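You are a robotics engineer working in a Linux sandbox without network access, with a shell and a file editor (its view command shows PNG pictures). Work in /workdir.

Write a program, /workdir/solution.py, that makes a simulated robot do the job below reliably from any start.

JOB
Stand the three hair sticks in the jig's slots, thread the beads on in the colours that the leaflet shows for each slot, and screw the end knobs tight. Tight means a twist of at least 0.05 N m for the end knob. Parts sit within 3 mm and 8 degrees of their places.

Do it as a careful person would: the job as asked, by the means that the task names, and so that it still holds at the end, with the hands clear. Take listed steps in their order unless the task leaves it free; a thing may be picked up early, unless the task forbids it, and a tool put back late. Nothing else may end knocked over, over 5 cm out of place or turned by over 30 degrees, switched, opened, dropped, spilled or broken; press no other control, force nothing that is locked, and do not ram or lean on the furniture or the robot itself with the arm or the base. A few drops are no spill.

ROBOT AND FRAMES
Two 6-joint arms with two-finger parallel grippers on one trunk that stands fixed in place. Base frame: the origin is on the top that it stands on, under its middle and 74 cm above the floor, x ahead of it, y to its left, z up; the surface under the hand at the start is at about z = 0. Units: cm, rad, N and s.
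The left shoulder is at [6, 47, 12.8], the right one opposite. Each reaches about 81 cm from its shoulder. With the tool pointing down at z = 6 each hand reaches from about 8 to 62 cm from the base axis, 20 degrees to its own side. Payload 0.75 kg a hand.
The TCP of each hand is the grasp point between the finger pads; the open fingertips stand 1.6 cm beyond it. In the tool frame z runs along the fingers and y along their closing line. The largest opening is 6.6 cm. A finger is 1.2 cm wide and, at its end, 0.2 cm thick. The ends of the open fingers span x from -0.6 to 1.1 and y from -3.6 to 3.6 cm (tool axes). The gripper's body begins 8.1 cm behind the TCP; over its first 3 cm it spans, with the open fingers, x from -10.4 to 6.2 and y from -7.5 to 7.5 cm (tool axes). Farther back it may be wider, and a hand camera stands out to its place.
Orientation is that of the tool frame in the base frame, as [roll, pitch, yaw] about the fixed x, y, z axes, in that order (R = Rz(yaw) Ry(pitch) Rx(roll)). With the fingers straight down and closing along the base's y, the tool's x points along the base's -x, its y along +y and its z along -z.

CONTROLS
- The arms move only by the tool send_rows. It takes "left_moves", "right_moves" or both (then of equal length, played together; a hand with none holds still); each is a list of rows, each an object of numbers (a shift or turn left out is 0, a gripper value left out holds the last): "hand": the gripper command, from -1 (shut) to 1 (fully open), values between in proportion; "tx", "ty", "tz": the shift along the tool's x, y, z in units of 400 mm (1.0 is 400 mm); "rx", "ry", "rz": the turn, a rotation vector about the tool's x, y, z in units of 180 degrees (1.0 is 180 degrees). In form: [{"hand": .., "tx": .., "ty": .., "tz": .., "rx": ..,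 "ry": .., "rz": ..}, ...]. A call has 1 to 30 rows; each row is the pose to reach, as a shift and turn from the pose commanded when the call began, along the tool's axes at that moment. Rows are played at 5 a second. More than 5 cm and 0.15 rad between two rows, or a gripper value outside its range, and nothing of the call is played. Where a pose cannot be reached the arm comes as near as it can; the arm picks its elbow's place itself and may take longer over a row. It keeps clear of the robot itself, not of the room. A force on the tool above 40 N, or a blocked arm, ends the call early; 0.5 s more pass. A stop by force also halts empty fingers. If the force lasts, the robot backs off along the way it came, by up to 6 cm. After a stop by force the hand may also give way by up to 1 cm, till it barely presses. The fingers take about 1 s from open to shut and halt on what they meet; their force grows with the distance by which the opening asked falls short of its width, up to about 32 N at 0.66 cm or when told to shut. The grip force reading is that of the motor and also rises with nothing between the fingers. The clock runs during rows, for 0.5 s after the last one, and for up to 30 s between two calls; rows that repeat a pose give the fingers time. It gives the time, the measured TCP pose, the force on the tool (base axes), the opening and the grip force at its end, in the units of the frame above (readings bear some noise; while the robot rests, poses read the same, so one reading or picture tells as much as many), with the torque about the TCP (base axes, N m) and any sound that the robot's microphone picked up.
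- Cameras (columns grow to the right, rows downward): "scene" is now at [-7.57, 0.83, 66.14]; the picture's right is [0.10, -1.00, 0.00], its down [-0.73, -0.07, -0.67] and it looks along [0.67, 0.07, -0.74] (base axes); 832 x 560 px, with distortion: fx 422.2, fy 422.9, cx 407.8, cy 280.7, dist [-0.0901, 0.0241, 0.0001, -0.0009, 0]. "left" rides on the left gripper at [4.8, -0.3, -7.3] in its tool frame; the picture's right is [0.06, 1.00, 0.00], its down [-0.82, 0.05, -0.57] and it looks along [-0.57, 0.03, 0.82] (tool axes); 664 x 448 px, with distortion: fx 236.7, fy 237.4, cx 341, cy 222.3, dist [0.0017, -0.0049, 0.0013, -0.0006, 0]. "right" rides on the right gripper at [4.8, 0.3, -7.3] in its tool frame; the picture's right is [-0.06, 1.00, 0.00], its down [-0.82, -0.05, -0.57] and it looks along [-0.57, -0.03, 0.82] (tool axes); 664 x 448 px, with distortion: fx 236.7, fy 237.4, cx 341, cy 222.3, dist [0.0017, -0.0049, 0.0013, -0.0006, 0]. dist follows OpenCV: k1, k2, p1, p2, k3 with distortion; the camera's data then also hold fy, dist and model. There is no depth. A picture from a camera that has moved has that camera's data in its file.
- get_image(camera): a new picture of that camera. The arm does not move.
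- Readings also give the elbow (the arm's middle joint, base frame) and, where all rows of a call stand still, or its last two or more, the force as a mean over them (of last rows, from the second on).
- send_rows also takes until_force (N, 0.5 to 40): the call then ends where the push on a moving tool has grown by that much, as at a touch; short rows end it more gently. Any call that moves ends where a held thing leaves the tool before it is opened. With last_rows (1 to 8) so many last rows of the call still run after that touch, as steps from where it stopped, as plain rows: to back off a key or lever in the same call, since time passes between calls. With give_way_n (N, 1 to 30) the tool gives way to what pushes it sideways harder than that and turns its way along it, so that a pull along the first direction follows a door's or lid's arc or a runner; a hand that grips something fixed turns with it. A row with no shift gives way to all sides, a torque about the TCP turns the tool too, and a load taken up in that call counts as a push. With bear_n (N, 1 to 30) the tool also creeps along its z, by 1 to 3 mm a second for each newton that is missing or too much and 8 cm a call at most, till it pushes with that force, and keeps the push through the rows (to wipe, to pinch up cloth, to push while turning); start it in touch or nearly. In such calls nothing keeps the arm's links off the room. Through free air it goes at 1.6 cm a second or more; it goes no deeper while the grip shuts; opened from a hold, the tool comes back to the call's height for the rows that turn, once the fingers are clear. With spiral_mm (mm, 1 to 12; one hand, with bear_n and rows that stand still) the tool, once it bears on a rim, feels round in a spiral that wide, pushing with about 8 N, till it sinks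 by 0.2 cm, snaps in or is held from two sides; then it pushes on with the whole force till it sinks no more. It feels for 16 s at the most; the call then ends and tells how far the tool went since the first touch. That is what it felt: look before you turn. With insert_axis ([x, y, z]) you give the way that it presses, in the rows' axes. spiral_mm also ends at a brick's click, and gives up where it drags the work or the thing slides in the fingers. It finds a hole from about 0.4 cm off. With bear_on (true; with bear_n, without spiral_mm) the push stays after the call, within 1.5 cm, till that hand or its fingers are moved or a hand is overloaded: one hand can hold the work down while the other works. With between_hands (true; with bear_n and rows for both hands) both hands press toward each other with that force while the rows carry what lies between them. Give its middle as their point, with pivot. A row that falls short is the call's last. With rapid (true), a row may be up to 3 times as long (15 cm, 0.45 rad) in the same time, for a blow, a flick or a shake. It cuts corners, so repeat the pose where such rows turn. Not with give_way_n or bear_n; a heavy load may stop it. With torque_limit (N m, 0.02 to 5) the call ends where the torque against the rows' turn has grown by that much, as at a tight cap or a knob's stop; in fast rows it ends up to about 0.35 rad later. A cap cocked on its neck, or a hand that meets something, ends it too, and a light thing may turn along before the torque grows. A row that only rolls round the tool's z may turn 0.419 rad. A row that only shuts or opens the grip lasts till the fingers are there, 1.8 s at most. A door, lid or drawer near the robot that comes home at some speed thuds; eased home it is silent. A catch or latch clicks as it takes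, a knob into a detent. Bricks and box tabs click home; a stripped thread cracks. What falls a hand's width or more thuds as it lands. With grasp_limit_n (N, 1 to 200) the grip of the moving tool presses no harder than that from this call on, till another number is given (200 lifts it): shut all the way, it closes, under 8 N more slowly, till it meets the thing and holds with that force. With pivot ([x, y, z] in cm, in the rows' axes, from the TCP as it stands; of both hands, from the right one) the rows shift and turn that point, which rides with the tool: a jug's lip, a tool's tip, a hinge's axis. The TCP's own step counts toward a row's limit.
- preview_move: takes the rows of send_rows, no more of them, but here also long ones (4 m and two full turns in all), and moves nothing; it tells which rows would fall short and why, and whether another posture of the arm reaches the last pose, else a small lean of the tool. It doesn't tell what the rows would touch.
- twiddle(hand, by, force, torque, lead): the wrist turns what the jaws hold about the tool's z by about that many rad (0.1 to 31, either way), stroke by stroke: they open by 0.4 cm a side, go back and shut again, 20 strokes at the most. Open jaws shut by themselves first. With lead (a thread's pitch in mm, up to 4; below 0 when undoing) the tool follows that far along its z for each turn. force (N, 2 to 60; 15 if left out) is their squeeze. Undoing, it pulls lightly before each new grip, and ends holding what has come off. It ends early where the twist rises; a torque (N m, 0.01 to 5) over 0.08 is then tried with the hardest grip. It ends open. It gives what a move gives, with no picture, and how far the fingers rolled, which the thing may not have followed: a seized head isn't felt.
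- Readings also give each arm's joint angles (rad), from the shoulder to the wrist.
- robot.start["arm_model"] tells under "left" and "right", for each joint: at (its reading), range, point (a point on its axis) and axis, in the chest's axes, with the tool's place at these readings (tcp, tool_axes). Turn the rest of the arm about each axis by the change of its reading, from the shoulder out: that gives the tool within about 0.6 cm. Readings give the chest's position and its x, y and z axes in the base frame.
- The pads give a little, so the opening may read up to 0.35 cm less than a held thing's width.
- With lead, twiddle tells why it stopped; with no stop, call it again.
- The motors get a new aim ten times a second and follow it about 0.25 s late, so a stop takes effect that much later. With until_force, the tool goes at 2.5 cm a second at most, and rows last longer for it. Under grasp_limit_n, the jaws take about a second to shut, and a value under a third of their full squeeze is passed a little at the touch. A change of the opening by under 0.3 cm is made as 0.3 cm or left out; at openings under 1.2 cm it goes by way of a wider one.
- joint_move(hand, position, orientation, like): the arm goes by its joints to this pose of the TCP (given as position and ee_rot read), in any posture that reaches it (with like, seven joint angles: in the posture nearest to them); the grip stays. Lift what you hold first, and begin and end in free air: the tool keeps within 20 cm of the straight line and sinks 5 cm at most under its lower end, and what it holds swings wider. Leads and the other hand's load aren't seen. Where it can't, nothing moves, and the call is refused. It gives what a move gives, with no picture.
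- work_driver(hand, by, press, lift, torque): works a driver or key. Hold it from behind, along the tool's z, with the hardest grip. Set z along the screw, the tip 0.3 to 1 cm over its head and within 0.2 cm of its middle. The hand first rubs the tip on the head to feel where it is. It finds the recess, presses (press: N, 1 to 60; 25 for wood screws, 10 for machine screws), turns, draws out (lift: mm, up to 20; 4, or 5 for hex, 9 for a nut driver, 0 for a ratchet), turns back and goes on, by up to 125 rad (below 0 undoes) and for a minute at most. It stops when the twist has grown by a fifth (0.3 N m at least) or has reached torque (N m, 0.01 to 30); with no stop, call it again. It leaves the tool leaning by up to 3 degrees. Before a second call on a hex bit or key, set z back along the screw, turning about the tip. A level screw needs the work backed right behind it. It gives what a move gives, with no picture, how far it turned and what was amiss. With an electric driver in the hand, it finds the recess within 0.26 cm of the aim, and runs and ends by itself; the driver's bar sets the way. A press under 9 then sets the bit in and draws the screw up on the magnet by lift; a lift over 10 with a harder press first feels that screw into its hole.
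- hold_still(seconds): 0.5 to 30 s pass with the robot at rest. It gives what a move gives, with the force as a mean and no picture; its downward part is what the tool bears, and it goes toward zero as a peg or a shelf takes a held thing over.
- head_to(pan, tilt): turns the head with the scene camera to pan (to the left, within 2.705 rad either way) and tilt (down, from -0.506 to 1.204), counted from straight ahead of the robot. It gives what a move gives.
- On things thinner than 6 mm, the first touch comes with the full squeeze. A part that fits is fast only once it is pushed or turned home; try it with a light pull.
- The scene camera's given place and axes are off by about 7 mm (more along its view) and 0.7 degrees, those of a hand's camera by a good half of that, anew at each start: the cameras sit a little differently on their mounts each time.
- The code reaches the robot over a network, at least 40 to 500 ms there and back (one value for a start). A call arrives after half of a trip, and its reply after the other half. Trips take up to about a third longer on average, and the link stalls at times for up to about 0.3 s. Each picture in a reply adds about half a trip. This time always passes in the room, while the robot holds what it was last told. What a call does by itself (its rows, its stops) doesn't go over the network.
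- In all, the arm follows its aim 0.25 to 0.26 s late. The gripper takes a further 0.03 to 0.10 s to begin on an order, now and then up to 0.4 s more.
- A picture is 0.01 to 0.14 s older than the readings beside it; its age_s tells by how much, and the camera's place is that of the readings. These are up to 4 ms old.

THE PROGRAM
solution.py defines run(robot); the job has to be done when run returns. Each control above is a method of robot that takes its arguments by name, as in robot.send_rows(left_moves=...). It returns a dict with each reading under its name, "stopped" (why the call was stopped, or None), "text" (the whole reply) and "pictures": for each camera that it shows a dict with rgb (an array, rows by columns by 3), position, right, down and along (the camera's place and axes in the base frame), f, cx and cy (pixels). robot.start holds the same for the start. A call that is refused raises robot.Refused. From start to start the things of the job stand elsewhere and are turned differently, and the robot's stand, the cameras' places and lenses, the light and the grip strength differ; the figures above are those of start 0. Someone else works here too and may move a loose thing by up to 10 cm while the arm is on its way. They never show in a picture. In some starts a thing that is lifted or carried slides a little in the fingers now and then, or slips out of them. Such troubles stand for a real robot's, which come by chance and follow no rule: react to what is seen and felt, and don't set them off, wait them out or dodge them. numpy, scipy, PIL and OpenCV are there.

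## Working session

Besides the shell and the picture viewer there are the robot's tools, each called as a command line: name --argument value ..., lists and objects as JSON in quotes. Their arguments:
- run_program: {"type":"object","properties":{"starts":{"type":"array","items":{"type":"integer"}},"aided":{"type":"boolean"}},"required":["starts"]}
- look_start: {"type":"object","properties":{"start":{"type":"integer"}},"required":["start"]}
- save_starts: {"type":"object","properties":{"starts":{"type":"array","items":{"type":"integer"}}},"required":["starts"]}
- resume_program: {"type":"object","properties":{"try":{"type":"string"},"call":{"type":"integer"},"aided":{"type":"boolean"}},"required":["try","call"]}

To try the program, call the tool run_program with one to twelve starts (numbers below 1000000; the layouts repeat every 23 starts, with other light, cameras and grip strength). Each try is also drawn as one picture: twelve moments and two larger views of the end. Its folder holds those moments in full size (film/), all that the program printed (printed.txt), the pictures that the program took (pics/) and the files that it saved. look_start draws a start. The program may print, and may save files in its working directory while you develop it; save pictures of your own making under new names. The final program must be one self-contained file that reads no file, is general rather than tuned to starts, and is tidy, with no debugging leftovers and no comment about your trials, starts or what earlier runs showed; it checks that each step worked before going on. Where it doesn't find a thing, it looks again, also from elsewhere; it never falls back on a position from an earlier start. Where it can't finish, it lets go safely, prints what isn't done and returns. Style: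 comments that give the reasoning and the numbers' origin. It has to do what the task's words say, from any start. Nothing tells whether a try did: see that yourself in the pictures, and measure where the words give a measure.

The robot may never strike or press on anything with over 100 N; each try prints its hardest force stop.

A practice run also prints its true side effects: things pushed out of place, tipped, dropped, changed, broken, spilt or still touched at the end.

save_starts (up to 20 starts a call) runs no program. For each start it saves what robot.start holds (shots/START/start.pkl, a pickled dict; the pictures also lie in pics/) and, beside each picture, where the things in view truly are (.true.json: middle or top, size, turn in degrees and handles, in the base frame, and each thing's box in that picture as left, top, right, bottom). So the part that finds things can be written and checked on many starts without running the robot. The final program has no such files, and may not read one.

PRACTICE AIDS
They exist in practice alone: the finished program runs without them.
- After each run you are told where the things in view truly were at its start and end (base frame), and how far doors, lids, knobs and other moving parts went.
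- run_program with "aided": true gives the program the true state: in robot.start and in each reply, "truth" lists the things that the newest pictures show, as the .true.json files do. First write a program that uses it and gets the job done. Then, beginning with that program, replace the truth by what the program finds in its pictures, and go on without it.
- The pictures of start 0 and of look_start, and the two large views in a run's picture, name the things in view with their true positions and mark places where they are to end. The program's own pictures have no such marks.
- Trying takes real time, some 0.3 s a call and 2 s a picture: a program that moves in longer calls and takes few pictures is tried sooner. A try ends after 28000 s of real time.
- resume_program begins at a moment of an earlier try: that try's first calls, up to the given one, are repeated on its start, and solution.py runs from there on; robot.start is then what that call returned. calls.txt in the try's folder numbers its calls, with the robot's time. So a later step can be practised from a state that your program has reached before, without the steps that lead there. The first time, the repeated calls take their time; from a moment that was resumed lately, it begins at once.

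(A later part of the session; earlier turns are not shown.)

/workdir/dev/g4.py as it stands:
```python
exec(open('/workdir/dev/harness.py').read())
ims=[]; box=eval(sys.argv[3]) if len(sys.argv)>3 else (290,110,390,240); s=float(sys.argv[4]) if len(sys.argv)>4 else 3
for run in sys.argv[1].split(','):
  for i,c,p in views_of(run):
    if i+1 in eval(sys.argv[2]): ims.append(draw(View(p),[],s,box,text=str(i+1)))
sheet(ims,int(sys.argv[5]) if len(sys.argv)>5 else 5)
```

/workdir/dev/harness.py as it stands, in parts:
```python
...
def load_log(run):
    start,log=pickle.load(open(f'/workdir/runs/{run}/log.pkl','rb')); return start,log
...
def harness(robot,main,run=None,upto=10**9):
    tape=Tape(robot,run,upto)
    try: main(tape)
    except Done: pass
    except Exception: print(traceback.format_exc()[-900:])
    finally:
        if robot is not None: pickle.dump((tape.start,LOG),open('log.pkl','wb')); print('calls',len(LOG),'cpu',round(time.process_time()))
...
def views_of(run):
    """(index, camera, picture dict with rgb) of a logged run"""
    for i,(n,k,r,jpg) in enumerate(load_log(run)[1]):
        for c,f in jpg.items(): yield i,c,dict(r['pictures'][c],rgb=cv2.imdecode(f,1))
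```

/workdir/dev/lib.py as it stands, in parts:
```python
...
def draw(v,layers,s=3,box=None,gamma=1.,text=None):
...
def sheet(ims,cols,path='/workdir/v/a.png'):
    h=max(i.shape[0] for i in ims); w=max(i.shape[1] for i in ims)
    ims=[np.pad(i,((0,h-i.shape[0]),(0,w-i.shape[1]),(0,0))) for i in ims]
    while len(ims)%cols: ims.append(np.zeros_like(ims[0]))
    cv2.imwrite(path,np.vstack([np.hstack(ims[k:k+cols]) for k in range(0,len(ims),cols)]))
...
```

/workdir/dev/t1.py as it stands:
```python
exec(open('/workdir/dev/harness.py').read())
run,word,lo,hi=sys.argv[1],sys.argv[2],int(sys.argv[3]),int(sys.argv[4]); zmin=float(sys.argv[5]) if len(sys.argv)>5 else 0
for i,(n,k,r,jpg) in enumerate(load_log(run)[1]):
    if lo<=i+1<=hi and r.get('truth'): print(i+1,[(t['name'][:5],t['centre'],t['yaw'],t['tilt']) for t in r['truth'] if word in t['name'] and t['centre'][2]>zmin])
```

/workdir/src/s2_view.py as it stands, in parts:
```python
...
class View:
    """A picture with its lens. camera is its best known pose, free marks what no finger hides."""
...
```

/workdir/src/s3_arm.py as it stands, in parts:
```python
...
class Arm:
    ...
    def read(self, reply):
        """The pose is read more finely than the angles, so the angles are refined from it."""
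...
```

run_program --starts '[2,3,8,9]' --aided true

```text
start 2: the program ran to its end; ended at 1472 s after 973 calls; force stops 0; side effects: none; picture: runs/023_start2/film.png
truly, at the start (base frame, cm): hair stick middle [38.3, 36.4, 8.6], turned -93.0 degrees; green bead middle [49.6, -0.8, 0.6], turned 63.0 degrees; white bead middle [24.4, 22.1, 0.6], turned -114.0 degrees; pink bead middle [42.0, -0.4, 0.6], turned 134.0 degrees; white bead middle [28.3, 18.6, 0.6], turned 84.0 degrees; hair stick middle [42.4, 34.6, 8.6], turned -158.0 degrees; blue bead middle [49.1, 3.4, 0.6], turned -91.0 degrees; yellow bead middle [28.2, -3.8, 0.6], turned -51.0 degrees; blue bead middle [30.1, 40.1, 0.6], turned -25.0 degrees; white bead middle [41.2, -7.5, 0.6], turned -85.0 degrees; hair stick middle [46.8, 32.4, 8.6], turned -48.0 degrees; pink bead middle [22.4, 13.5, 0.6], turned 87.0 degrees; green bead middle [30.6, 25.0, 0.6], turned -133.0 degrees; yellow bead middle [17.0, 20.9, 0.6], turned -35.0 degrees; pink bead middle [46.8, 14.4, 0.6], turned -41.0 degrees; end knob middle [48.0, 8.0, 0.7], turned -85.0 degrees
truly, at the end (base frame, cm): hair stick middle [38.0, 11.3, 9.0], turned -91.0 degrees; green bead middle [38.0, 11.5, 13.2], turned -170.0 degrees; white bead middle [37.8, 23.1, 15.6], turned -78.0 degrees; pink bead middle [38.0, 11.6, 15.6], turned -168.0 degrees; white bead middle [37.8, 23.0, 13.2], turned 143.0 degrees; hair stick middle [38.0, 17.1, 9.0], turned -92.0 degrees; blue bead middle [38.0, 17.3, 14.4], turned 58.0 degrees; yellow bead middle [38.0, 17.3, 13.2], turned 6.0 degrees; blue bead middle [38.0, 17.2, 12.0], turned -4.0 degrees; white bead middle [38.0, 17.3, 15.6], turned -139.0 degrees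; hair stick middle [37.9, 22.9, 9.0], turned -90.0 degrees; pink bead middle [37.8, 23.1, 14.4], turned 141.0 degrees; green bead middle [37.8, 23.0, 12.0], turned -2.0 degrees; yellow bead middle [38.0, 11.5, 14.4], turned 32.0 degrees; pink bead middle [38.1, 11.4, 12.0], turned 3.0 degrees; end knob middle [38.0, 17.3, 16.9], turned -53.0 degrees
While trying to thread bead 3 in slot 1: the pink part is no longer in place.
The job is done.
calls 973 cpu 39

start 3: the program ran to its end; ended at 1498 s after 906 calls; force stops 0; side effects: none; picture: runs/023_start3/film.png
truly, at the start (base frame, cm): hair stick middle [33.9, 39.5, 8.6], turned -70.0 degrees; green bead middle [53.2, -7.5, 0.6], turned 172.0 degrees; white bead middle [25.3, 31.6, 0.6], turned -149.0 degrees; pink bead middle [50.4, -0.6, 0.6], turned 169.0 degrees; white bead middle [49.8, 32.5, 0.6], turned 58.0 degrees; hair stick middle [38.5, 39.5, 8.6], turned -135.0 degrees; blue bead middle [19.3, 19.2, 0.6], turned 137.0 degrees; yellow bead middle [21.0, 5.3, 0.6], turned 48.0 degrees; blue bead middle [26.8, 25.5, 0.6], turned 172.0 degrees; white bead middle [27.3, -3.2, 0.6], turned -167.0 degrees; hair stick middle [43.4, 39.1, 8.6], turned -25.0 degrees; pink bead middle [49.9, 19.4, 0.6], turned 44.0 degrees; green bead middle [33.6, 0.9, 0.6], turned 114.0 degrees; yellow bead middle [19.9, 36.7, 0.6], turned 167.0 degrees; pink bead middle [47.9, 23.2, 0.6], turned 58.0 degrees; end knob middle [50.2, 15.3, 0.7], turned -63.0 degrees
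truly, at the end (base frame, cm): hair stick middle [38.0, 11.3, 9.0], turned -90.0 degrees; green bead middle [37.9, 11.5, 13.2], turned -91.0 degrees; white bead middle [38.1, 22.8, 15.6], turned -125.0 degrees; pink bead middle [38.0, 11.5, 15.6], turned -50.0 degrees; white bead middle [38.1, 22.8, 13.2], turned 118.0 degrees; hair stick middle [38.0, 17.1, 9.0], turned -91.0 degrees; blue bead middle [38.0, 17.2, 14.4], turned 177.0 degrees; yellow bead middle [38.0, 17.1, 13.2], turned 125.0 degrees; blue bead middle [38.0, 17.1, 12.0], turned -125.0 degrees; white bead middle [38.0, 17.2, 15.6], turned -107.0 degrees; hair stick middle [38.0, 22.8, 9.0], turned -90.0 degrees; pink bead middle [38.1, 22.8, 14.4], turned 99.0 degrees; green bead middle [38.1, 22.8, 12.0], turned -179.0 degrees; yellow bead middle [37.9, 11.5, 14.4], turned -169.0 degrees; pink bead middle [38.0, 11.4, 12.0], turned 88.0 degrees; end knob middle [38.1, 22.8, 16.9], turned -9.0 degrees
While trying to thread bead 1 in slot 3: the bead did not slide down the pin.
The job is done.
calls 906 cpu 35

start 8: the program ran to its end; ended at 1593 s after 849 calls; force stops 0; side effects: none; picture: runs/023_start8/film.png
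truly, at the start (base frame, cm): hair stick middle [34.8, 41.4, 8.6], turned -51.0 degrees; green bead middle [15.6, 1.7, 0.6], turned 112.0 degrees; white bead middle [40.2, 23.9, 0.6], turned 164.0 degrees; pink bead middle [38.2, 0.4, 0.6], turned 99.0 degrees; white bead middle [22.1, -0.6, 0.6], turned -124.0 degrees; hair stick middle [39.1, 42.9, 8.6], turned -116.0 degrees; blue bead middle [23.5, 19.7, 0.6], turned -82.0 degrees; yellow bead middle [26.0, -0.6, 0.6], turned -98.0 degrees; blue bead middle [20.7, 23.4, 0.6], turned 122.0 degrees; white bead middle [46.3, -2.8, 0.6], turned -175.0 degrees; hair stick middle [43.9, 44.2, 8.6], turned -6.0 degrees; pink bead middle [19.7, 33.2, 0.6], turned 136.0 degrees; green bead middle [45.5, 21.4, 0.6], turned 84.0 degrees; yellow bead middle [27.9, 32.0, 0.6], turned -177.0 degrees; pink bead middle [20.9, 27.8, 0.6], turned -127.0 degrees; end knob middle [43.7, 9.1, 0.7], turned -101.0 degrees
truly, at the end (base frame, cm): hair stick middle [32.9, 11.2, 9.0], turned -91.0 degrees; green bead middle [32.8, 11.2, 13.2], turned 175.0 degrees; white bead middle [32.8, 22.9, 13.2], turned -169.0 degrees; pink bead middle [32.9, 11.2, 12.0], turned 158.0 degrees; white bead middle [32.7, 22.8, 15.6], turned -52.0 degrees; hair stick middle [32.9, 17.1, 9.0], turned -90.0 degrees; blue bead middle [32.9, 17.2, 12.0], turned 46.0 degrees; yellow bead middle [32.8, 11.2, 14.4], turned -30.0 degrees; blue bead middle [32.8, 17.3, 14.4], turned 169.0 degrees; white bead middle [32.8, 17.3, 15.6], turned -113.0 degrees; hair stick middle [32.9, 22.8, 9.0], turned -90.0 degrees; pink bead middle [32.8, 11.2, 15.6], turned 173.0 degrees; green bead middle [32.9, 22.8, 12.0], turned -178.0 degrees; yellow bead middle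 [32.9, 17.3, 13.2], turned -160.0 degrees; pink bead middle [32.7, 22.8, 14.4], turned -70.0 degrees; end knob middle [32.8, 11.2, 16.9], turned -67.0 degrees
While trying to thread bead 3 in slot 3: the yellow part is no longer in place.
The job is done.
calls 849 cpu 31

start 9: the program ran to its end; ended at 1378 s after 904 calls; force stops 0; side effects: none; picture: runs/023_start9/film.png
truly, at the start (base frame, cm): hair stick middle [26.5, 32.0, 8.6], turned -58.0 degrees; green bead middle [45.8, 9.9, 0.6], turned 22.0 degrees; white bead middle [29.4, 41.8, 0.6], turned -162.0 degrees; pink bead middle [33.7, 2.6, 0.6], turned 165.0 degrees; white bead middle [41.0, 47.3, 0.6], turned 36.0 degrees; hair stick middle [31.0, 32.9, 8.6], turned -123.0 degrees; blue bead middle [28.0, 16.0, 0.6], turned 137.0 degrees; yellow bead middle [38.3, -4.1, 0.6], turned 142.0 degrees; blue bead middle [15.4, 11.2, 0.6], turned 150.0 degrees; white bead middle [54.4, -13.7, 0.6], turned 73.0 degrees; hair stick middle [35.8, 33.6, 8.6], turned -13.0 degrees; pink bead middle [19.6, 20.2, 0.6], turned -116.0 degrees; green bead middle [50.2, 27.1, 0.6], turned -59.0 degrees; yellow bead middle [23.7, 14.9, 0.6], turned -46.0 degrees; pink bead middle [45.3, 27.4, 0.6], turned -5.0 degrees; end knob middle [46.0, 21.9, 0.7], turned -23.0 degrees
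truly, at the end (base frame, cm): hair stick middle [38.0, 11.2, 9.0], turned -90.0 degrees; green bead middle [37.9, 23.0, 12.0], turned -6.0 degrees; white bead middle [37.8, 23.1, 13.2], turned -132.0 degrees; pink bead middle [37.7, 23.1, 14.4], turned -104.0 degrees; white bead middle [37.7, 23.2, 15.6], turned 48.0 degrees; hair stick middle [37.9, 17.1, 9.0], turned -90.0 degrees; blue bead middle [38.0, 17.3, 12.0], turned -56.0 degrees; yellow bead middle [38.1, 11.3, 14.4], turned 171.0 degrees; blue bead middle [38.0, 17.3, 14.4], turned -117.0 degrees; white bead middle [38.0, 17.3, 15.6], turned -172.0 degrees; hair stick middle [37.9, 22.9, 9.0], turned -90.0 degrees; pink bead middle [38.1, 11.2, 15.6], turned -55.0 degrees; green bead middle [38.1, 11.2, 13.2], turned -6.0 degrees; yellow bead middle [38.0, 17.3, 13.2], turned -12.0 degrees; pink bead middle [38.0, 11.3, 12.0], turned -2.0 degrees; end knob middle [37.9, 17.4, 16.9], turned 125.0 degrees
While trying to screw the knob tight in slot 2: stopped in row 19 (left hand): the held thing left the tool.
The job is done.
calls 904 cpu 40
```

```bash
cd /workdir; for s in 2 3 8 9; do echo "-- $s"; grep -E "follow|snug|TROUBLE|not there|search|calibrated|turn " runs/023_start$s/notes.txt | cut -c1-95 | sed 's/\[0\.[0-9 .]*$//' | tr '\n' ';'; echo; done; python - <<'E'
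exec(open('/workdir/dev/harness.py').read())
s,log=load_log('023_start9')
t=[r['truth'] for n,k,r,j in log if r.get('truth')][-1]
print([x['name'] for x in t]); print([x for x in t if 'knob' in x['name']])
E
```

```text
-- 2
22| calibrated 7 7 [-0.31 -0.26  0.14  2.59  2.16 -0.72] [0.43 0.7  0.01] 0.62;62| turn 0 0.03 [0.82 0.97 0.99 0.94 1.03 0.96 0.86 0.8  0.65 0.42 0.65 0.74];132| turn 116 0.03 [0.69 0.45 0.61 0.74 0.81 0.93 1.   0.95 1.02 1.02 0.89 0.79];199| turn 45 0.03 [0.93 1.03 0.96 0.85 0.8  0.65 0.42 0.65 0.74 0.82 0.96 1.  ];400| calibrated 6 6 [-1.61 -0.27  0.2   2.12 -1.62  0.36] [-2.14  0.59 -0.  ] 0.54;449| TROUBLE the pink part is no longer in place;697| follow 20.67 62.89;759| snug 1.37 1.29 0.06;761| snug 1.30 1.29 0.10;790| follow 22.60 84.17;853| snug 1.42 1.29 0.04;855| snug 1.34 1.29 0.05;905| follow 14.55 70.93;966| snug 1.21 1.29 0.08;968| snug 1.16 1.29 0.08;
-- 3
22| calibrated 7 7 [-0.79  0.02 -0.21  1.61  0.2   0.75] [-0.39  0.95  0.01] 0.59;62| turn 20 0.02 [0.78 0.9  0.96 0.9  0.98 0.95 0.84 0.76 0.67 0.48 0.61 0.72];127| turn 138 0.03 [0.68 0.45 0.54 0.7  0.77 0.83 0.94 0.9  0.92 0.97 0.87 0.76];191| turn 66 0.03 [0.89 0.98 0.94 0.84 0.77 0.68 0.46 0.61 0.72 0.79 0.89 0.96];297| TROUBLE the bead did not slide down the pin;381| calibrated 6 6 [ 0.26 -0.36  0.45  0.76 -0.8  -1.49] [ 0.26  0.56 -0.  ] 0.35;617| follow 6.60 78.23;682| snug 1.57 1.26 0.04;684| snug 1.52 1.26 0.08;718| follow 7.87 86.67;782| snug 1.20 1.28 0.03;784| snug 1.18 1.28 0.08;830| follow 7.96 66.59;899| snug 1.61 1.28 0.12;901| snug 1.57 1.28 0.03;
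-- 8
22| calibrated 7 7 [-1.68 -0.28 -0.11  4.73  1.66 -0.71] [-0.02 -0.05  0.  ] 0.84;62| turn 45 0.03 [0.9  0.89 0.98 0.88 0.77 0.71 0.47 0.49 0.68 0.78 0.86 0.97];129| turn 156 0.02 [0.63 0.73 0.81 0.94 0.97 0.93 0.99 0.96 0.85 0.78 0.66 0.43];193| turn 82 0.02 [0.91 0.81 0.77 0.62 0.42 0.64 0.74 0.8  0.94 0.95 0.91 0.99];442| TROUBLE the yellow part is no longer in place;447| not there yellow [25.44 -1.03  0.6 ] 0.00;582| follow 10.33 70.72;642| snug 1.51 1.27 0.05;644| snug 1.48 1.27 0.12;690| follow 9.01 80.70;750| snug 1.64 1.30 0.07;752| snug 1.61 1.30 0.08;781| follow 10.90 58.57;842| snug 1.59 1.27 0.04;844| snug 1.51 1.27 0.04;
-- 9
22| calibrated 7 7 [ 1.1   0.41 -0.55 -2.33 -2.39  0.35] [ 0.3  -0.52  0.01] 0.71;62| turn 34 0.03 [0.91 0.95 0.97 0.87 0.77 0.69 0.44 0.55 0.7  0.78 0.85 0.95];127| turn 146 0.03 [0.67 0.74 0.81 0.94 0.92 0.89 0.98 0.89 0.79 0.74 0.57 0.41];197| turn 78 0.02 [0.86 0.75 0.69 0.46 0.55 0.7  0.77 0.86 0.95 0.93 0.95 0.97];505| search white [[white 0.39 [ 55.8 -14. ]]];517| calibrated 6 6 [-0.49 -0.47  0.93  0.4  -2.6   2.04] [-0.04 -0.42 -0.01] 1.63;624| follow 25.07 67.58;686| snug 1.30 1.29 0.02;688| snug 1.28 1.29 0.06;716| follow 87.18 13.54;717| TROUBLE stopped in row 19 (left hand): the held thing left the tool;781| snug -2.18 1.29 0.08;783| snug -2.21 1.29 0.10;789| not there knob [51.  -2.6  0.6] 0.00;793| not there knob [51.4  2.6  0.6] 0.00;796| search knob [[knob 0.57 [51.2  4.4]] [knob 0.40 [ 28.  -13.4]]];837| follow 9.75 63.16;897| snug 1.69 1.28 0.06;899| snug 1.65 1.28 0.04;
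['hair stick', 'green bead', 'white bead', 'pink bead', 'white bead', 'hair stick', 'blue bead', 'yellow bead', 'blue bead', 'white bead', 'hair stick', 'pink bead', 'green bead', 'yellow bead', 'pink bead', 'end knob']
[{'name': 'end knob', 'centre': [37.9, 17.4, 16.9], 'size': [1.4, 1.4, 1.5], 'yaw': 125.0, 'tilt': 2, 'foot_top_z': [16.2, 17.7]}]
```

View /workdir/runs/023_start9/film.png

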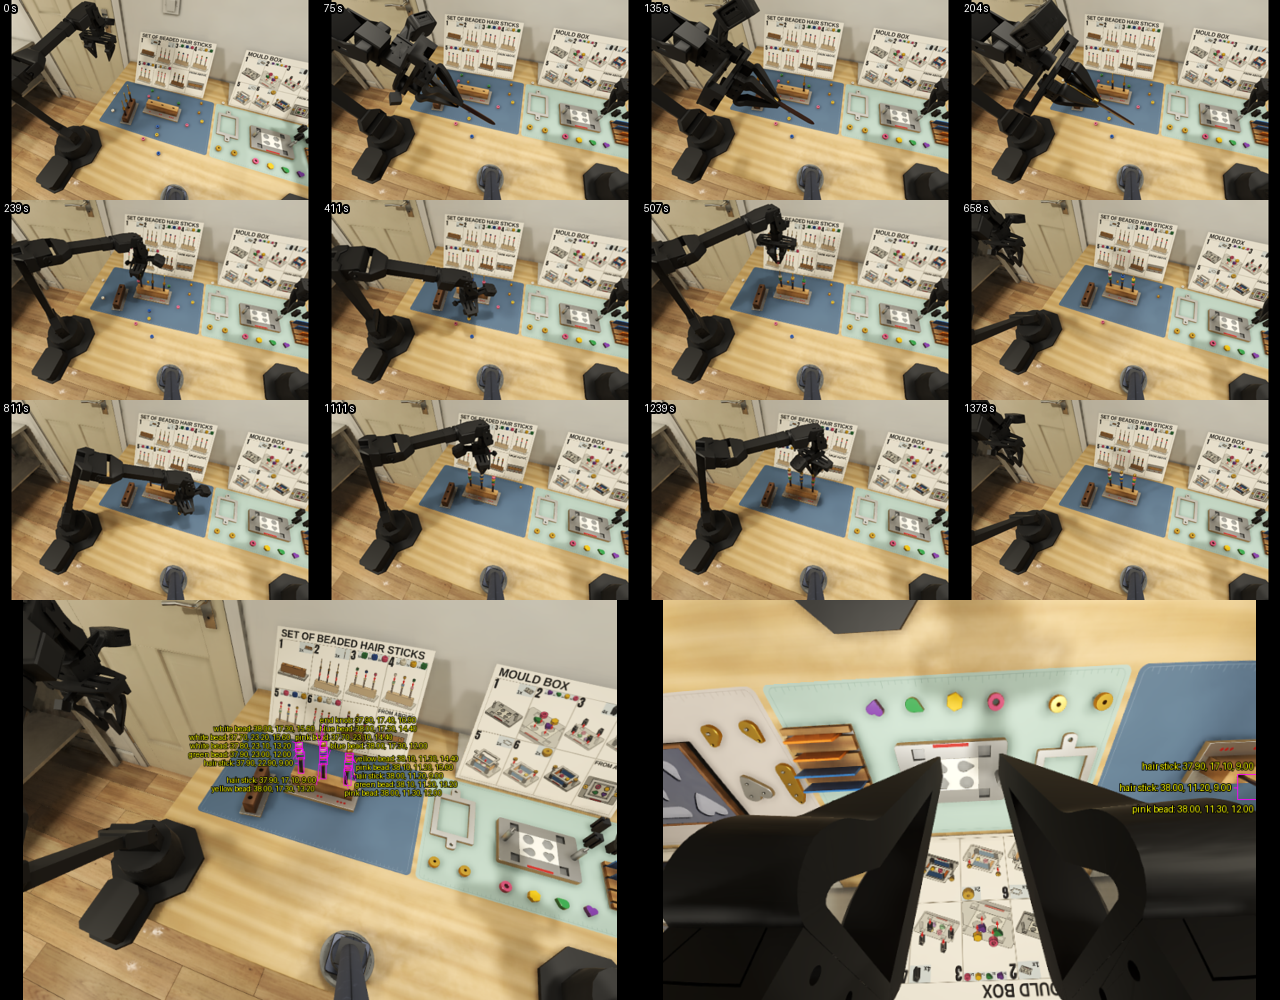

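```bash
cd /workdir; sed -n '/^709|/,/^735|/p' runs/023_start9/notes.txt | cut -c1-120; grep -E "^(70[0-9])\|" runs/023_start9/notes.txt | cut -c1-120; grep -E "^(44[0-9]|45[0-5])\|" runs/023_start2/notes.txt | cut -c1-120;  grep -E "^(43[7-9]|44[0-9]|45[0-2])\|" runs/023_start8/notes.txt | cut -c1-120; python dev/g4.py 023_start9 "range(700,730)" "(270,100,410,290)" 2 5; python dev/t1.py 023_start2 pink 440 456 | cut -c1-250;  python dev/t1.py 023_start8 yellow 436 452 | cut -c1-250
```

```text
700| grip [0.   0.02 0.23] 1.33 13.80
706| held 0.78 125 [-0.04  0.    1.31] [-0.07  0.    0.01] [ 0.03  0.01 -1.  ]
706| topmost white 0.92 [ 0.04 -0.2   0.  ]
706| pin 0.33 [-0.03 -0.26 15.5 ]
440|   down -3.80 [0.11 0.05 0.06]
444| topmost green 0.65 [-0.08  0.07  0.  ]
444| == thread bead 3 in slot 1 574.00 444
444| fetch pink pink 0.94 [41.2 -0.2] left [0.00 0.15]
446|   is it pink False 1.00 79 0.73 [-0.3  -0.01  0.05] [ 0. -0.  1.]
449| close pink 0.00 0 [0.01 0.02 0.  ]
449| TROUBLE the pink part is no longer in place
452| topmost pink 0.33 None
452| fetch pink pink 0.91 [21.8 13.6] left [-1.05 0]
454|   is it pink False 0.94 73 0.82 [-0.03  0.09  0.03] [0. 0. 1.]
437| topmost blue 0.54 [ 0.16 -0.05  0.  ]
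437| == thread bead 3 in slot 3 708.10 437
437| fetch yellow yellow 0.72 [25.6 -1. ] left [-2.62 0]
439|   is it yellow False 0.95 69 0.44 [-0.16 -0.03 -0.  ] [-0.  0.  1.]
439|   is it knob False 0.49 25 0.58 [-0.25 -0.06  0.03] [-0. -0.  1.]
442| close yellow 0.00 0 [0.   0.01 0.  ]
442| TROUBLE the yellow part is no longer in place
445| topmost yellow 0.33 None
445| fetch yellow yellow 1.00 [25.44 -1.03] left [0.00 0]
447|   is it yellow False 0.00 0 0.00 [-0.06  0.02 -0.  ] [0. 0. 1.]
447|   is it knob False 0.00 0 0.00 [0.05 0.05 0.  ] [0. 0. 1.]
447|   is it yellow True 0.00 0 0.00 [-0.02 -0.04  0.2 ] [ 1.  0. -0.]
447|   is it knob True 0.00 0 0.00 [-0.09 -0.03  0.1 ] [ 1.  0. -0.]
447| not there yellow [25.44 -1.03  0.6 ] 0.00
447| fetch yellow knob 0.77 [20.24  4.77] left [-1.31 0]
449|   is it yellow False 1.00 73 0.59 [ 0.11  0.12 -0.02] [-0.  0.  1.]
449|   is it knob False 0.49 25 0.59 [0.03 0.09 0.01] [ 0. -0.  1.]
452| close yellow 0.97 85 [ 0.02 -0.02  0.01]
440 [('pink ', [42.0, -0.4, 0.6], 134.0, 0), ('pink ', [22.4, 13.5, 0.6], 87.0, 0), ('pink ', [37.9, 11.3, 12.0], -12.0, 1)]
441 [('pink ', [42.0, -0.4, 0.6], 134.0, 0), ('pink ', [22.4, 13.5, 0.6], 87.0, 0), ('pink ', [38.0, 11.2, 12.0], -12.0, 0)]
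442 [('pink ', [42.0, -0.4, 0.6], 134.0, 0), ('pink ', [22.4, 13.5, 0.6], 87.0, 0), ('pink ', [38.0, 11.2, 12.0], -12.0, 0)]
443 [('pink ', [42.0, -0.4, 0.6], 134.0, 0), ('pink ', [22.4, 13.5, 0.6], 87.0, 0), ('pink ', [38.0, 11.2, 12.0], -12.0, 0)]
444 [('pink ', [42.0, -0.4, 0.6], 134.0, 0), ('pink ', [22.4, 13.5, 0.6], 87.0, 0), ('pink ', [38.0, 11.2, 12.0], -12.0, 0)]
445 [('pink ', [42.0, -0.4, 0.6], 134.0, 0), ('pink ', [22.4, 13.5, 0.6], 87.0, 0), ('pink ', [38.0, 11.2, 12.0], -12.0, 0)]
446 [('pink ', [42.0, -0.4, 0.6], 134.0, 0), ('pink ', [22.4, 13.5, 0.6], 87.0, 0), ('pink ', [38.0, 11.2, 12.0], -12.0, 0)]
447 [('pink ', [42.0, -0.4, 0.6], 134.0, 0), ('pink ', [22.4, 13.5, 0.6], 87.0, 0), ('pink ', [38.0, 11.2, 12.0], -12.0, 0)]
448 [('pink ', [33.9, -5.8, 0.6], 134.0, 0), ('pink ', [22.4, 13.5, 0.6], 87.0, 0), ('pink ', [38.0, 11.2, 12.0], -12.0, 0)]
449 [('pink ', [33.9, -5.8, 0.6], 134.0, 0), ('pink ', [22.4, 13.5, 0.6], 87.0, 0), ('pink ', [38.0, 11.2, 12.0], -12.0, 0)]
450 [('pink ', [33.9, -5.8, 0.6], 134.0, 0), ('pink ', [22.4, 13.5, 0.6], 87.0, 0), ('pink ', [38.0, 11.2, 12.0], -12.0, 0)]
451 [('pink ', [33.9, -5.8, 0.6], 134.0, 0), ('pink ', [22.4, 13.5, 0.6], 87.0, 0), ('pink ', [38.0, 11.2, 12.0], -12.0, 0)]
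452 [('pink ', [33.9, -5.8, 0.6], 134.0, 0), ('pink ', [22.4, 13.5, 0.6], 87.0, 0), ('pink ', [38.0, 11.2, 12.0], -12.0, 0)]
453 [('pink ', [33.9, -5.8, 0.6], 134.0, 0), ('pink ', [22.4, 13.5, 0.6], 87.0, 0), ('pink ', [38.0, 11.2, 12.0], -12.0, 0)]
454 [('pink ', [33.9, -5.8, 0.6], 134.0, 0), ('pink ', [22.4, 13.5, 0.6], 87.0, 0), ('pink ', [38.0, 11.2, 12.0], -12.0, 0)]
455 [('pink ', [33.9, -5.8, 0.6], 134.0, 0), ('pink ', [22.4, 13.5, 0.6], 87.0, 0), ('pink ', [38.0, 11.2, 12.0], -12.0, 0)]
456 [('pink ', [33.9, -5.8, 0.6], 134.0, 0), ('pink ', [22.4, 13.5, 0.6], 87.0, 0), ('pink ', [38.0, 11.2, 12.0], -12.0, 0)]
436 [('yello', [26.0, -0.6, 0.6], -98.0, 0), ('yello', [33.0, 17.0, 13.2], -147.0, 0)]
437 [('yello', [26.0, -0.6, 0.6], -98.0, 0), ('yello', [33.0, 17.0, 13.2], -147.0, 0)]
438 [('yello', [26.0, -0.6, 0.6], -98.0, 0), ('yello', [33.0, 17.0, 13.2], -147.0, 0)]
439 [('yello', [26.0, -0.6, 0.6], -98.0, 0)]
440 [('yello', [20.4, 5.5, 0.6], -98.0, 0)]
441 [('yello', [20.4, 5.5, 0.6], -98.0, 0)]
442 [('yello', [20.4, 5.5, 0.6], -98.0, 0)]
443 [('yello', [20.4, 5.5, 0.6], -98.0, 0)]
444 [('yello', [20.4, 5.5, 0.6], -98.0, 0)]
445 [('yello', [20.4, 5.5, 0.6], -98.0, 0), ('yello', [33.0, 17.0, 13.2], -147.0, 0)]
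446 [('yello', [20.4, 5.5, 0.6], -98.0, 0), ('yello', [33.0, 17.0, 13.2], -147.0, 0)]
447 [('yello', [20.4, 5.5, 0.6], -98.0, 0)]
448 [('yello', [20.4, 5.5, 0.6], -98.0, 0)]
449 [('yello', [20.4, 5.5, 0.6], -98.0, 0)]
450 [('yello', [20.4, 5.5, 0.6], -98.0, 0)]
451 [('yello', [20.4, 5.5, 0.6], -98.0, 0)]
452 [('yello', [20.4, 5.5, 0.6], -98.0, 0)]
```

View /workdir/v/a.png

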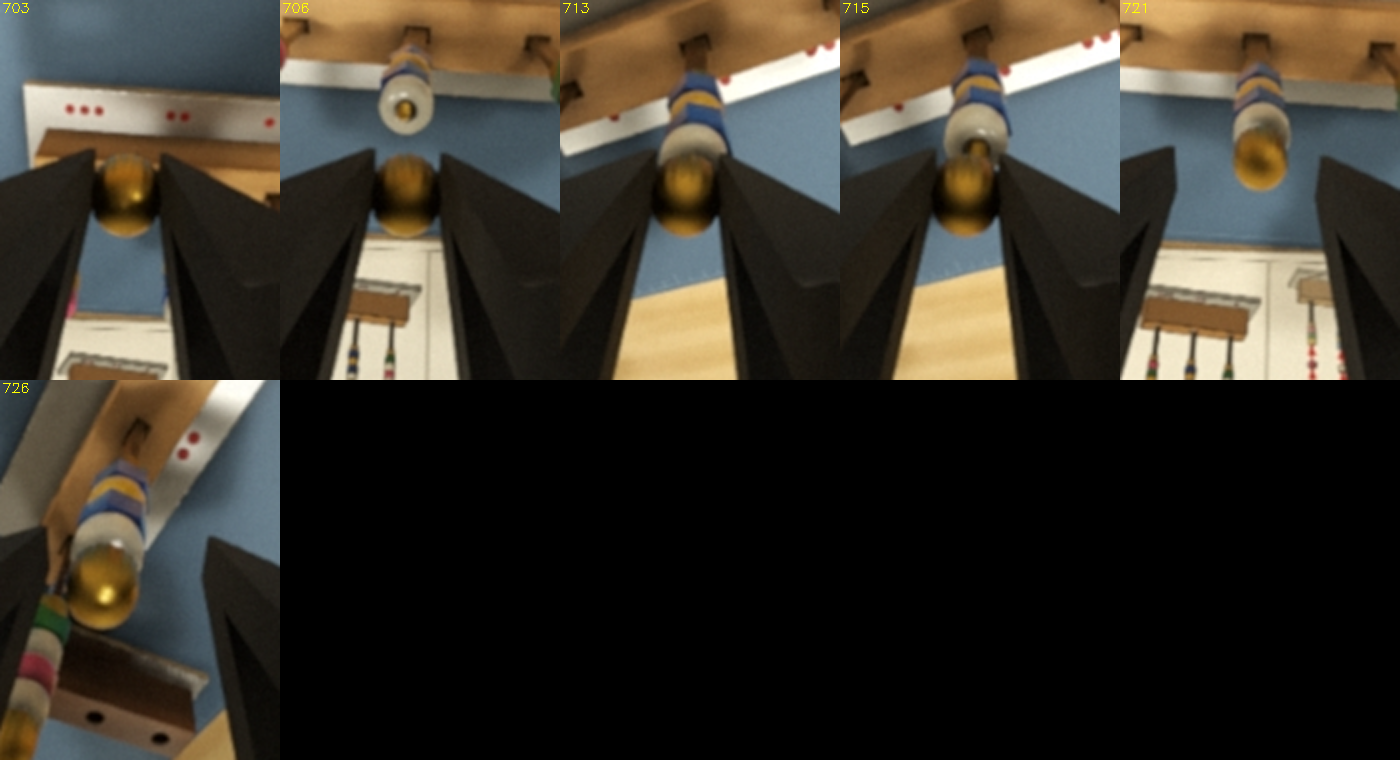

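```bash
cd /workdir; grep -h -E "pressed|follow" runs/023_start*/notes.txt | cut -c1-70 | paste - - ; grep -E "^(71[0-9]|72[0-9]|73[0-3])\|" runs/023_start9/notes.txt | cut -c1-130; grep -E "^(29[0-9]|30[0-9])\|" runs/023_start3/notes.txt | cut -c1-120; python dev/t1.py 023_start9 knob 706 722 | cut -c1-120
```

```text
691| pressed [-0.02  0.02 -0.23] [1.30 -1.40 10.90]	697| follow 20.67 62.89
784| pressed [ 0.04  0.02 -0.17] [4.50 -3.90 2.60]	790| follow 22.60 84.17
899| pressed [ 0.04 -0.02 -0.18] [1.10 -1.40 6.70]	905| follow 14.55 70.93
611| pressed [ 0.    0.05 -0.26] [5.60 -3.70 1.80]	617| follow 6.60 78.23
712| pressed [-0.15 -0.11 -0.32] [2.30 -0.80 11.10]	718| follow 7.87 86.67
824| pressed [ 0.05  0.03 -0.38] [3.00 -2.70 3.00]	830| follow 7.96 66.59
576| pressed [ 0.03  0.04 -0.24] [4.20 -3.80 2.10]	582| follow 10.33 70.72
684| pressed [-0.02 -0.02 -0.27] [1.20 -1.80 1.60]	690| follow 9.01 80.70
775| pressed [ 0.01 -0.03 -0.29] [2.30 -2.80 10.50]	781| follow 10.90 58.57
618| pressed [-0.1  -0.08 -0.19] [3.30 -0.50 13.50]	624| follow 25.07 67.58
710| pressed [ 0.01  0.04 -0.34] [5.50 -4.10 3.10]	716| follow 87.18 13.54
831| pressed [-0.   -0.03 -0.17] [2.80 -3.50 11.60]	837| follow 9.75 63.16
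710| pressed [ 0.01  0.04 -0.34] [5.50 -4.10 3.10]
716| follow 87.18 13.54
717| STOPPED send_rows stopped in row 19 (left hand): the held thing left the tool; the commanded pose is now the measured one
717| TROUBLE stopped in row 19 (left hand): the held thing left the tool
721| topmost knob 0.64 [0.4  0.37 0.  ]
726| topmost knob 0.71 [0.37 0.4  0.  ]
728| regrip [ 0.07 -0.09 -0.23] 1.29 33.00
731| stroke True 5.58 1.27 0.03
290| held 0.79 188 [0.2 0.  1.2] [-0.06  0.    0.22] [-0.05  0.01 -1.  ]
290| pin 0.61 [ 0.36  0.04 15.5 ]
295|   down -0.55 [-0.05  0.04  0.02]
296|   down -0.90 [-0.07  0.03 -0.25]
297|   down -1.40 [-0.1  -0.03 -0.37]
297| TROUBLE the bead did not slide down the pin
303| held 0.84 198 [0.18 0.   1.21] [-0.02  0.    0.02] [-0.07  0.01 -1.  ]
303| pin 0.62 [ 0.36  0.08 15.5 ]
309|   down -0.55 [0.   0.02 0.11]
706 [('end k', [37.8, 16.9, 21.5], -54.0, 0)]
707 [('end k', [37.9, 16.6, 18.9], -54.0, 2)]
708 [('end k', [37.8, 16.7, 18.0], -54.0, 2)]
709 [('end k', [37.8, 16.7, 18.0], -54.0, 2)]
710 [('end k', [37.8, 16.8, 17.5], -54.0, 2)]
711 [('end k', [37.9, 16.8, 17.4], 104.0, 1)]
712 [('end k', [37.9, 16.9, 17.5], 104.0, 1)]
713 [('end k', [37.9, 16.9, 17.5], 104.0, 1)]
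714 [('end k', [37.8, 16.9, 18.7], 104.0, 1)]
715 [('end k', [37.8, 16.9, 18.7], 104.0, 1)]
716 [('end k', [37.9, 16.8, 17.4], 104.0, 1)]
717 [('end k', [38.4, 17.6, 17.3], 140.0, 3)]
718 [('end k', [38.3, 17.3, 17.3], 141.0, 2)]
719 [('end k', [38.3, 17.3, 17.3], 141.0, 2)]
720 [('end k', [38.3, 17.3, 17.3], 141.0, 2)]
721 [('end k', [38.3, 17.3, 17.3], 141.0, 2)]
722 [('end k', [38.3, 17.3, 17.3], 141.0, 2)]
```

```bash
cd /workdir; python - <<'E'
exec(open('/workdir/dev/harness.py').read())
ims=[]
for i,c,p in views_of('023_start9'):
    if i+1 in (24,): ims.append(draw(View(p),[],3,(130,0,580,260),text=str(i+1)))
sheet(ims,1)
print(json.load(open(glob.glob('/workdir/shots/*/pics/000_scene.true.json')[0])).__class__)
E
ls shots | head -20; python -c "
import json,glob
d=json.load(open(sorted(glob.glob('/workdir/shots/0/pics/*scene*.true.json'))[0])); print(str(d)[:900])"
```

```text
<class 'dict'>
0
1
10
11
2
3
4
5
6
7
8
9
{'time_s': 0.0, 'things': [{'name': 'hair stick', 'centre': [29.3, 40.2, 8.6], 'size': [1.3, 1.3, 15.5], 'yaw': -66.0, 'tilt': 3, 'foot_top_z': [0.8, 16.3], 'box': [177, 300, 206, 343]}, {'name': 'green bead', 'centre': [36.2, 2.2, 0.6], 'size': [1.4, 1.4, 1.2], 'yaw': 155.0, 'tilt': 0, 'foot_top_z': [0.0, 1.2], 'box': [417, 339, 427, 351]}, {'name': 'white bead', 'centre': [45.8, 31.3, 0.6], 'size': [1.6, 1.6, 1.2], 'yaw': -161.0, 'tilt': 0, 'foot_top_z': [0.0, 1.2], 'box': [281, 287, 289, 296]}, {'name': 'pink bead', 'centre': [44.6, -0.5, 0.6], 'size': [1.6, 1.6, 1.2], 'yaw': -46.0, 'tilt': 0, 'foot_top_z': [0.0, 1.2], 'box': [435, 307, 444, 316]}, {'name': 'white bead', 'centre': [45.9, 35.8, 0.6], 'size': [1.6, 1.6, 1.2], 'yaw': 124.0, 'tilt': 0, 'foot_top_z': [0.0, 1.2], 'box': [259, 284, 268, 293]}, {'name': 'hair stick', 'centre': [33.8, 40.5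, 8.6], 'size': [1.3, 1.3, 15.5], 'yaw
```

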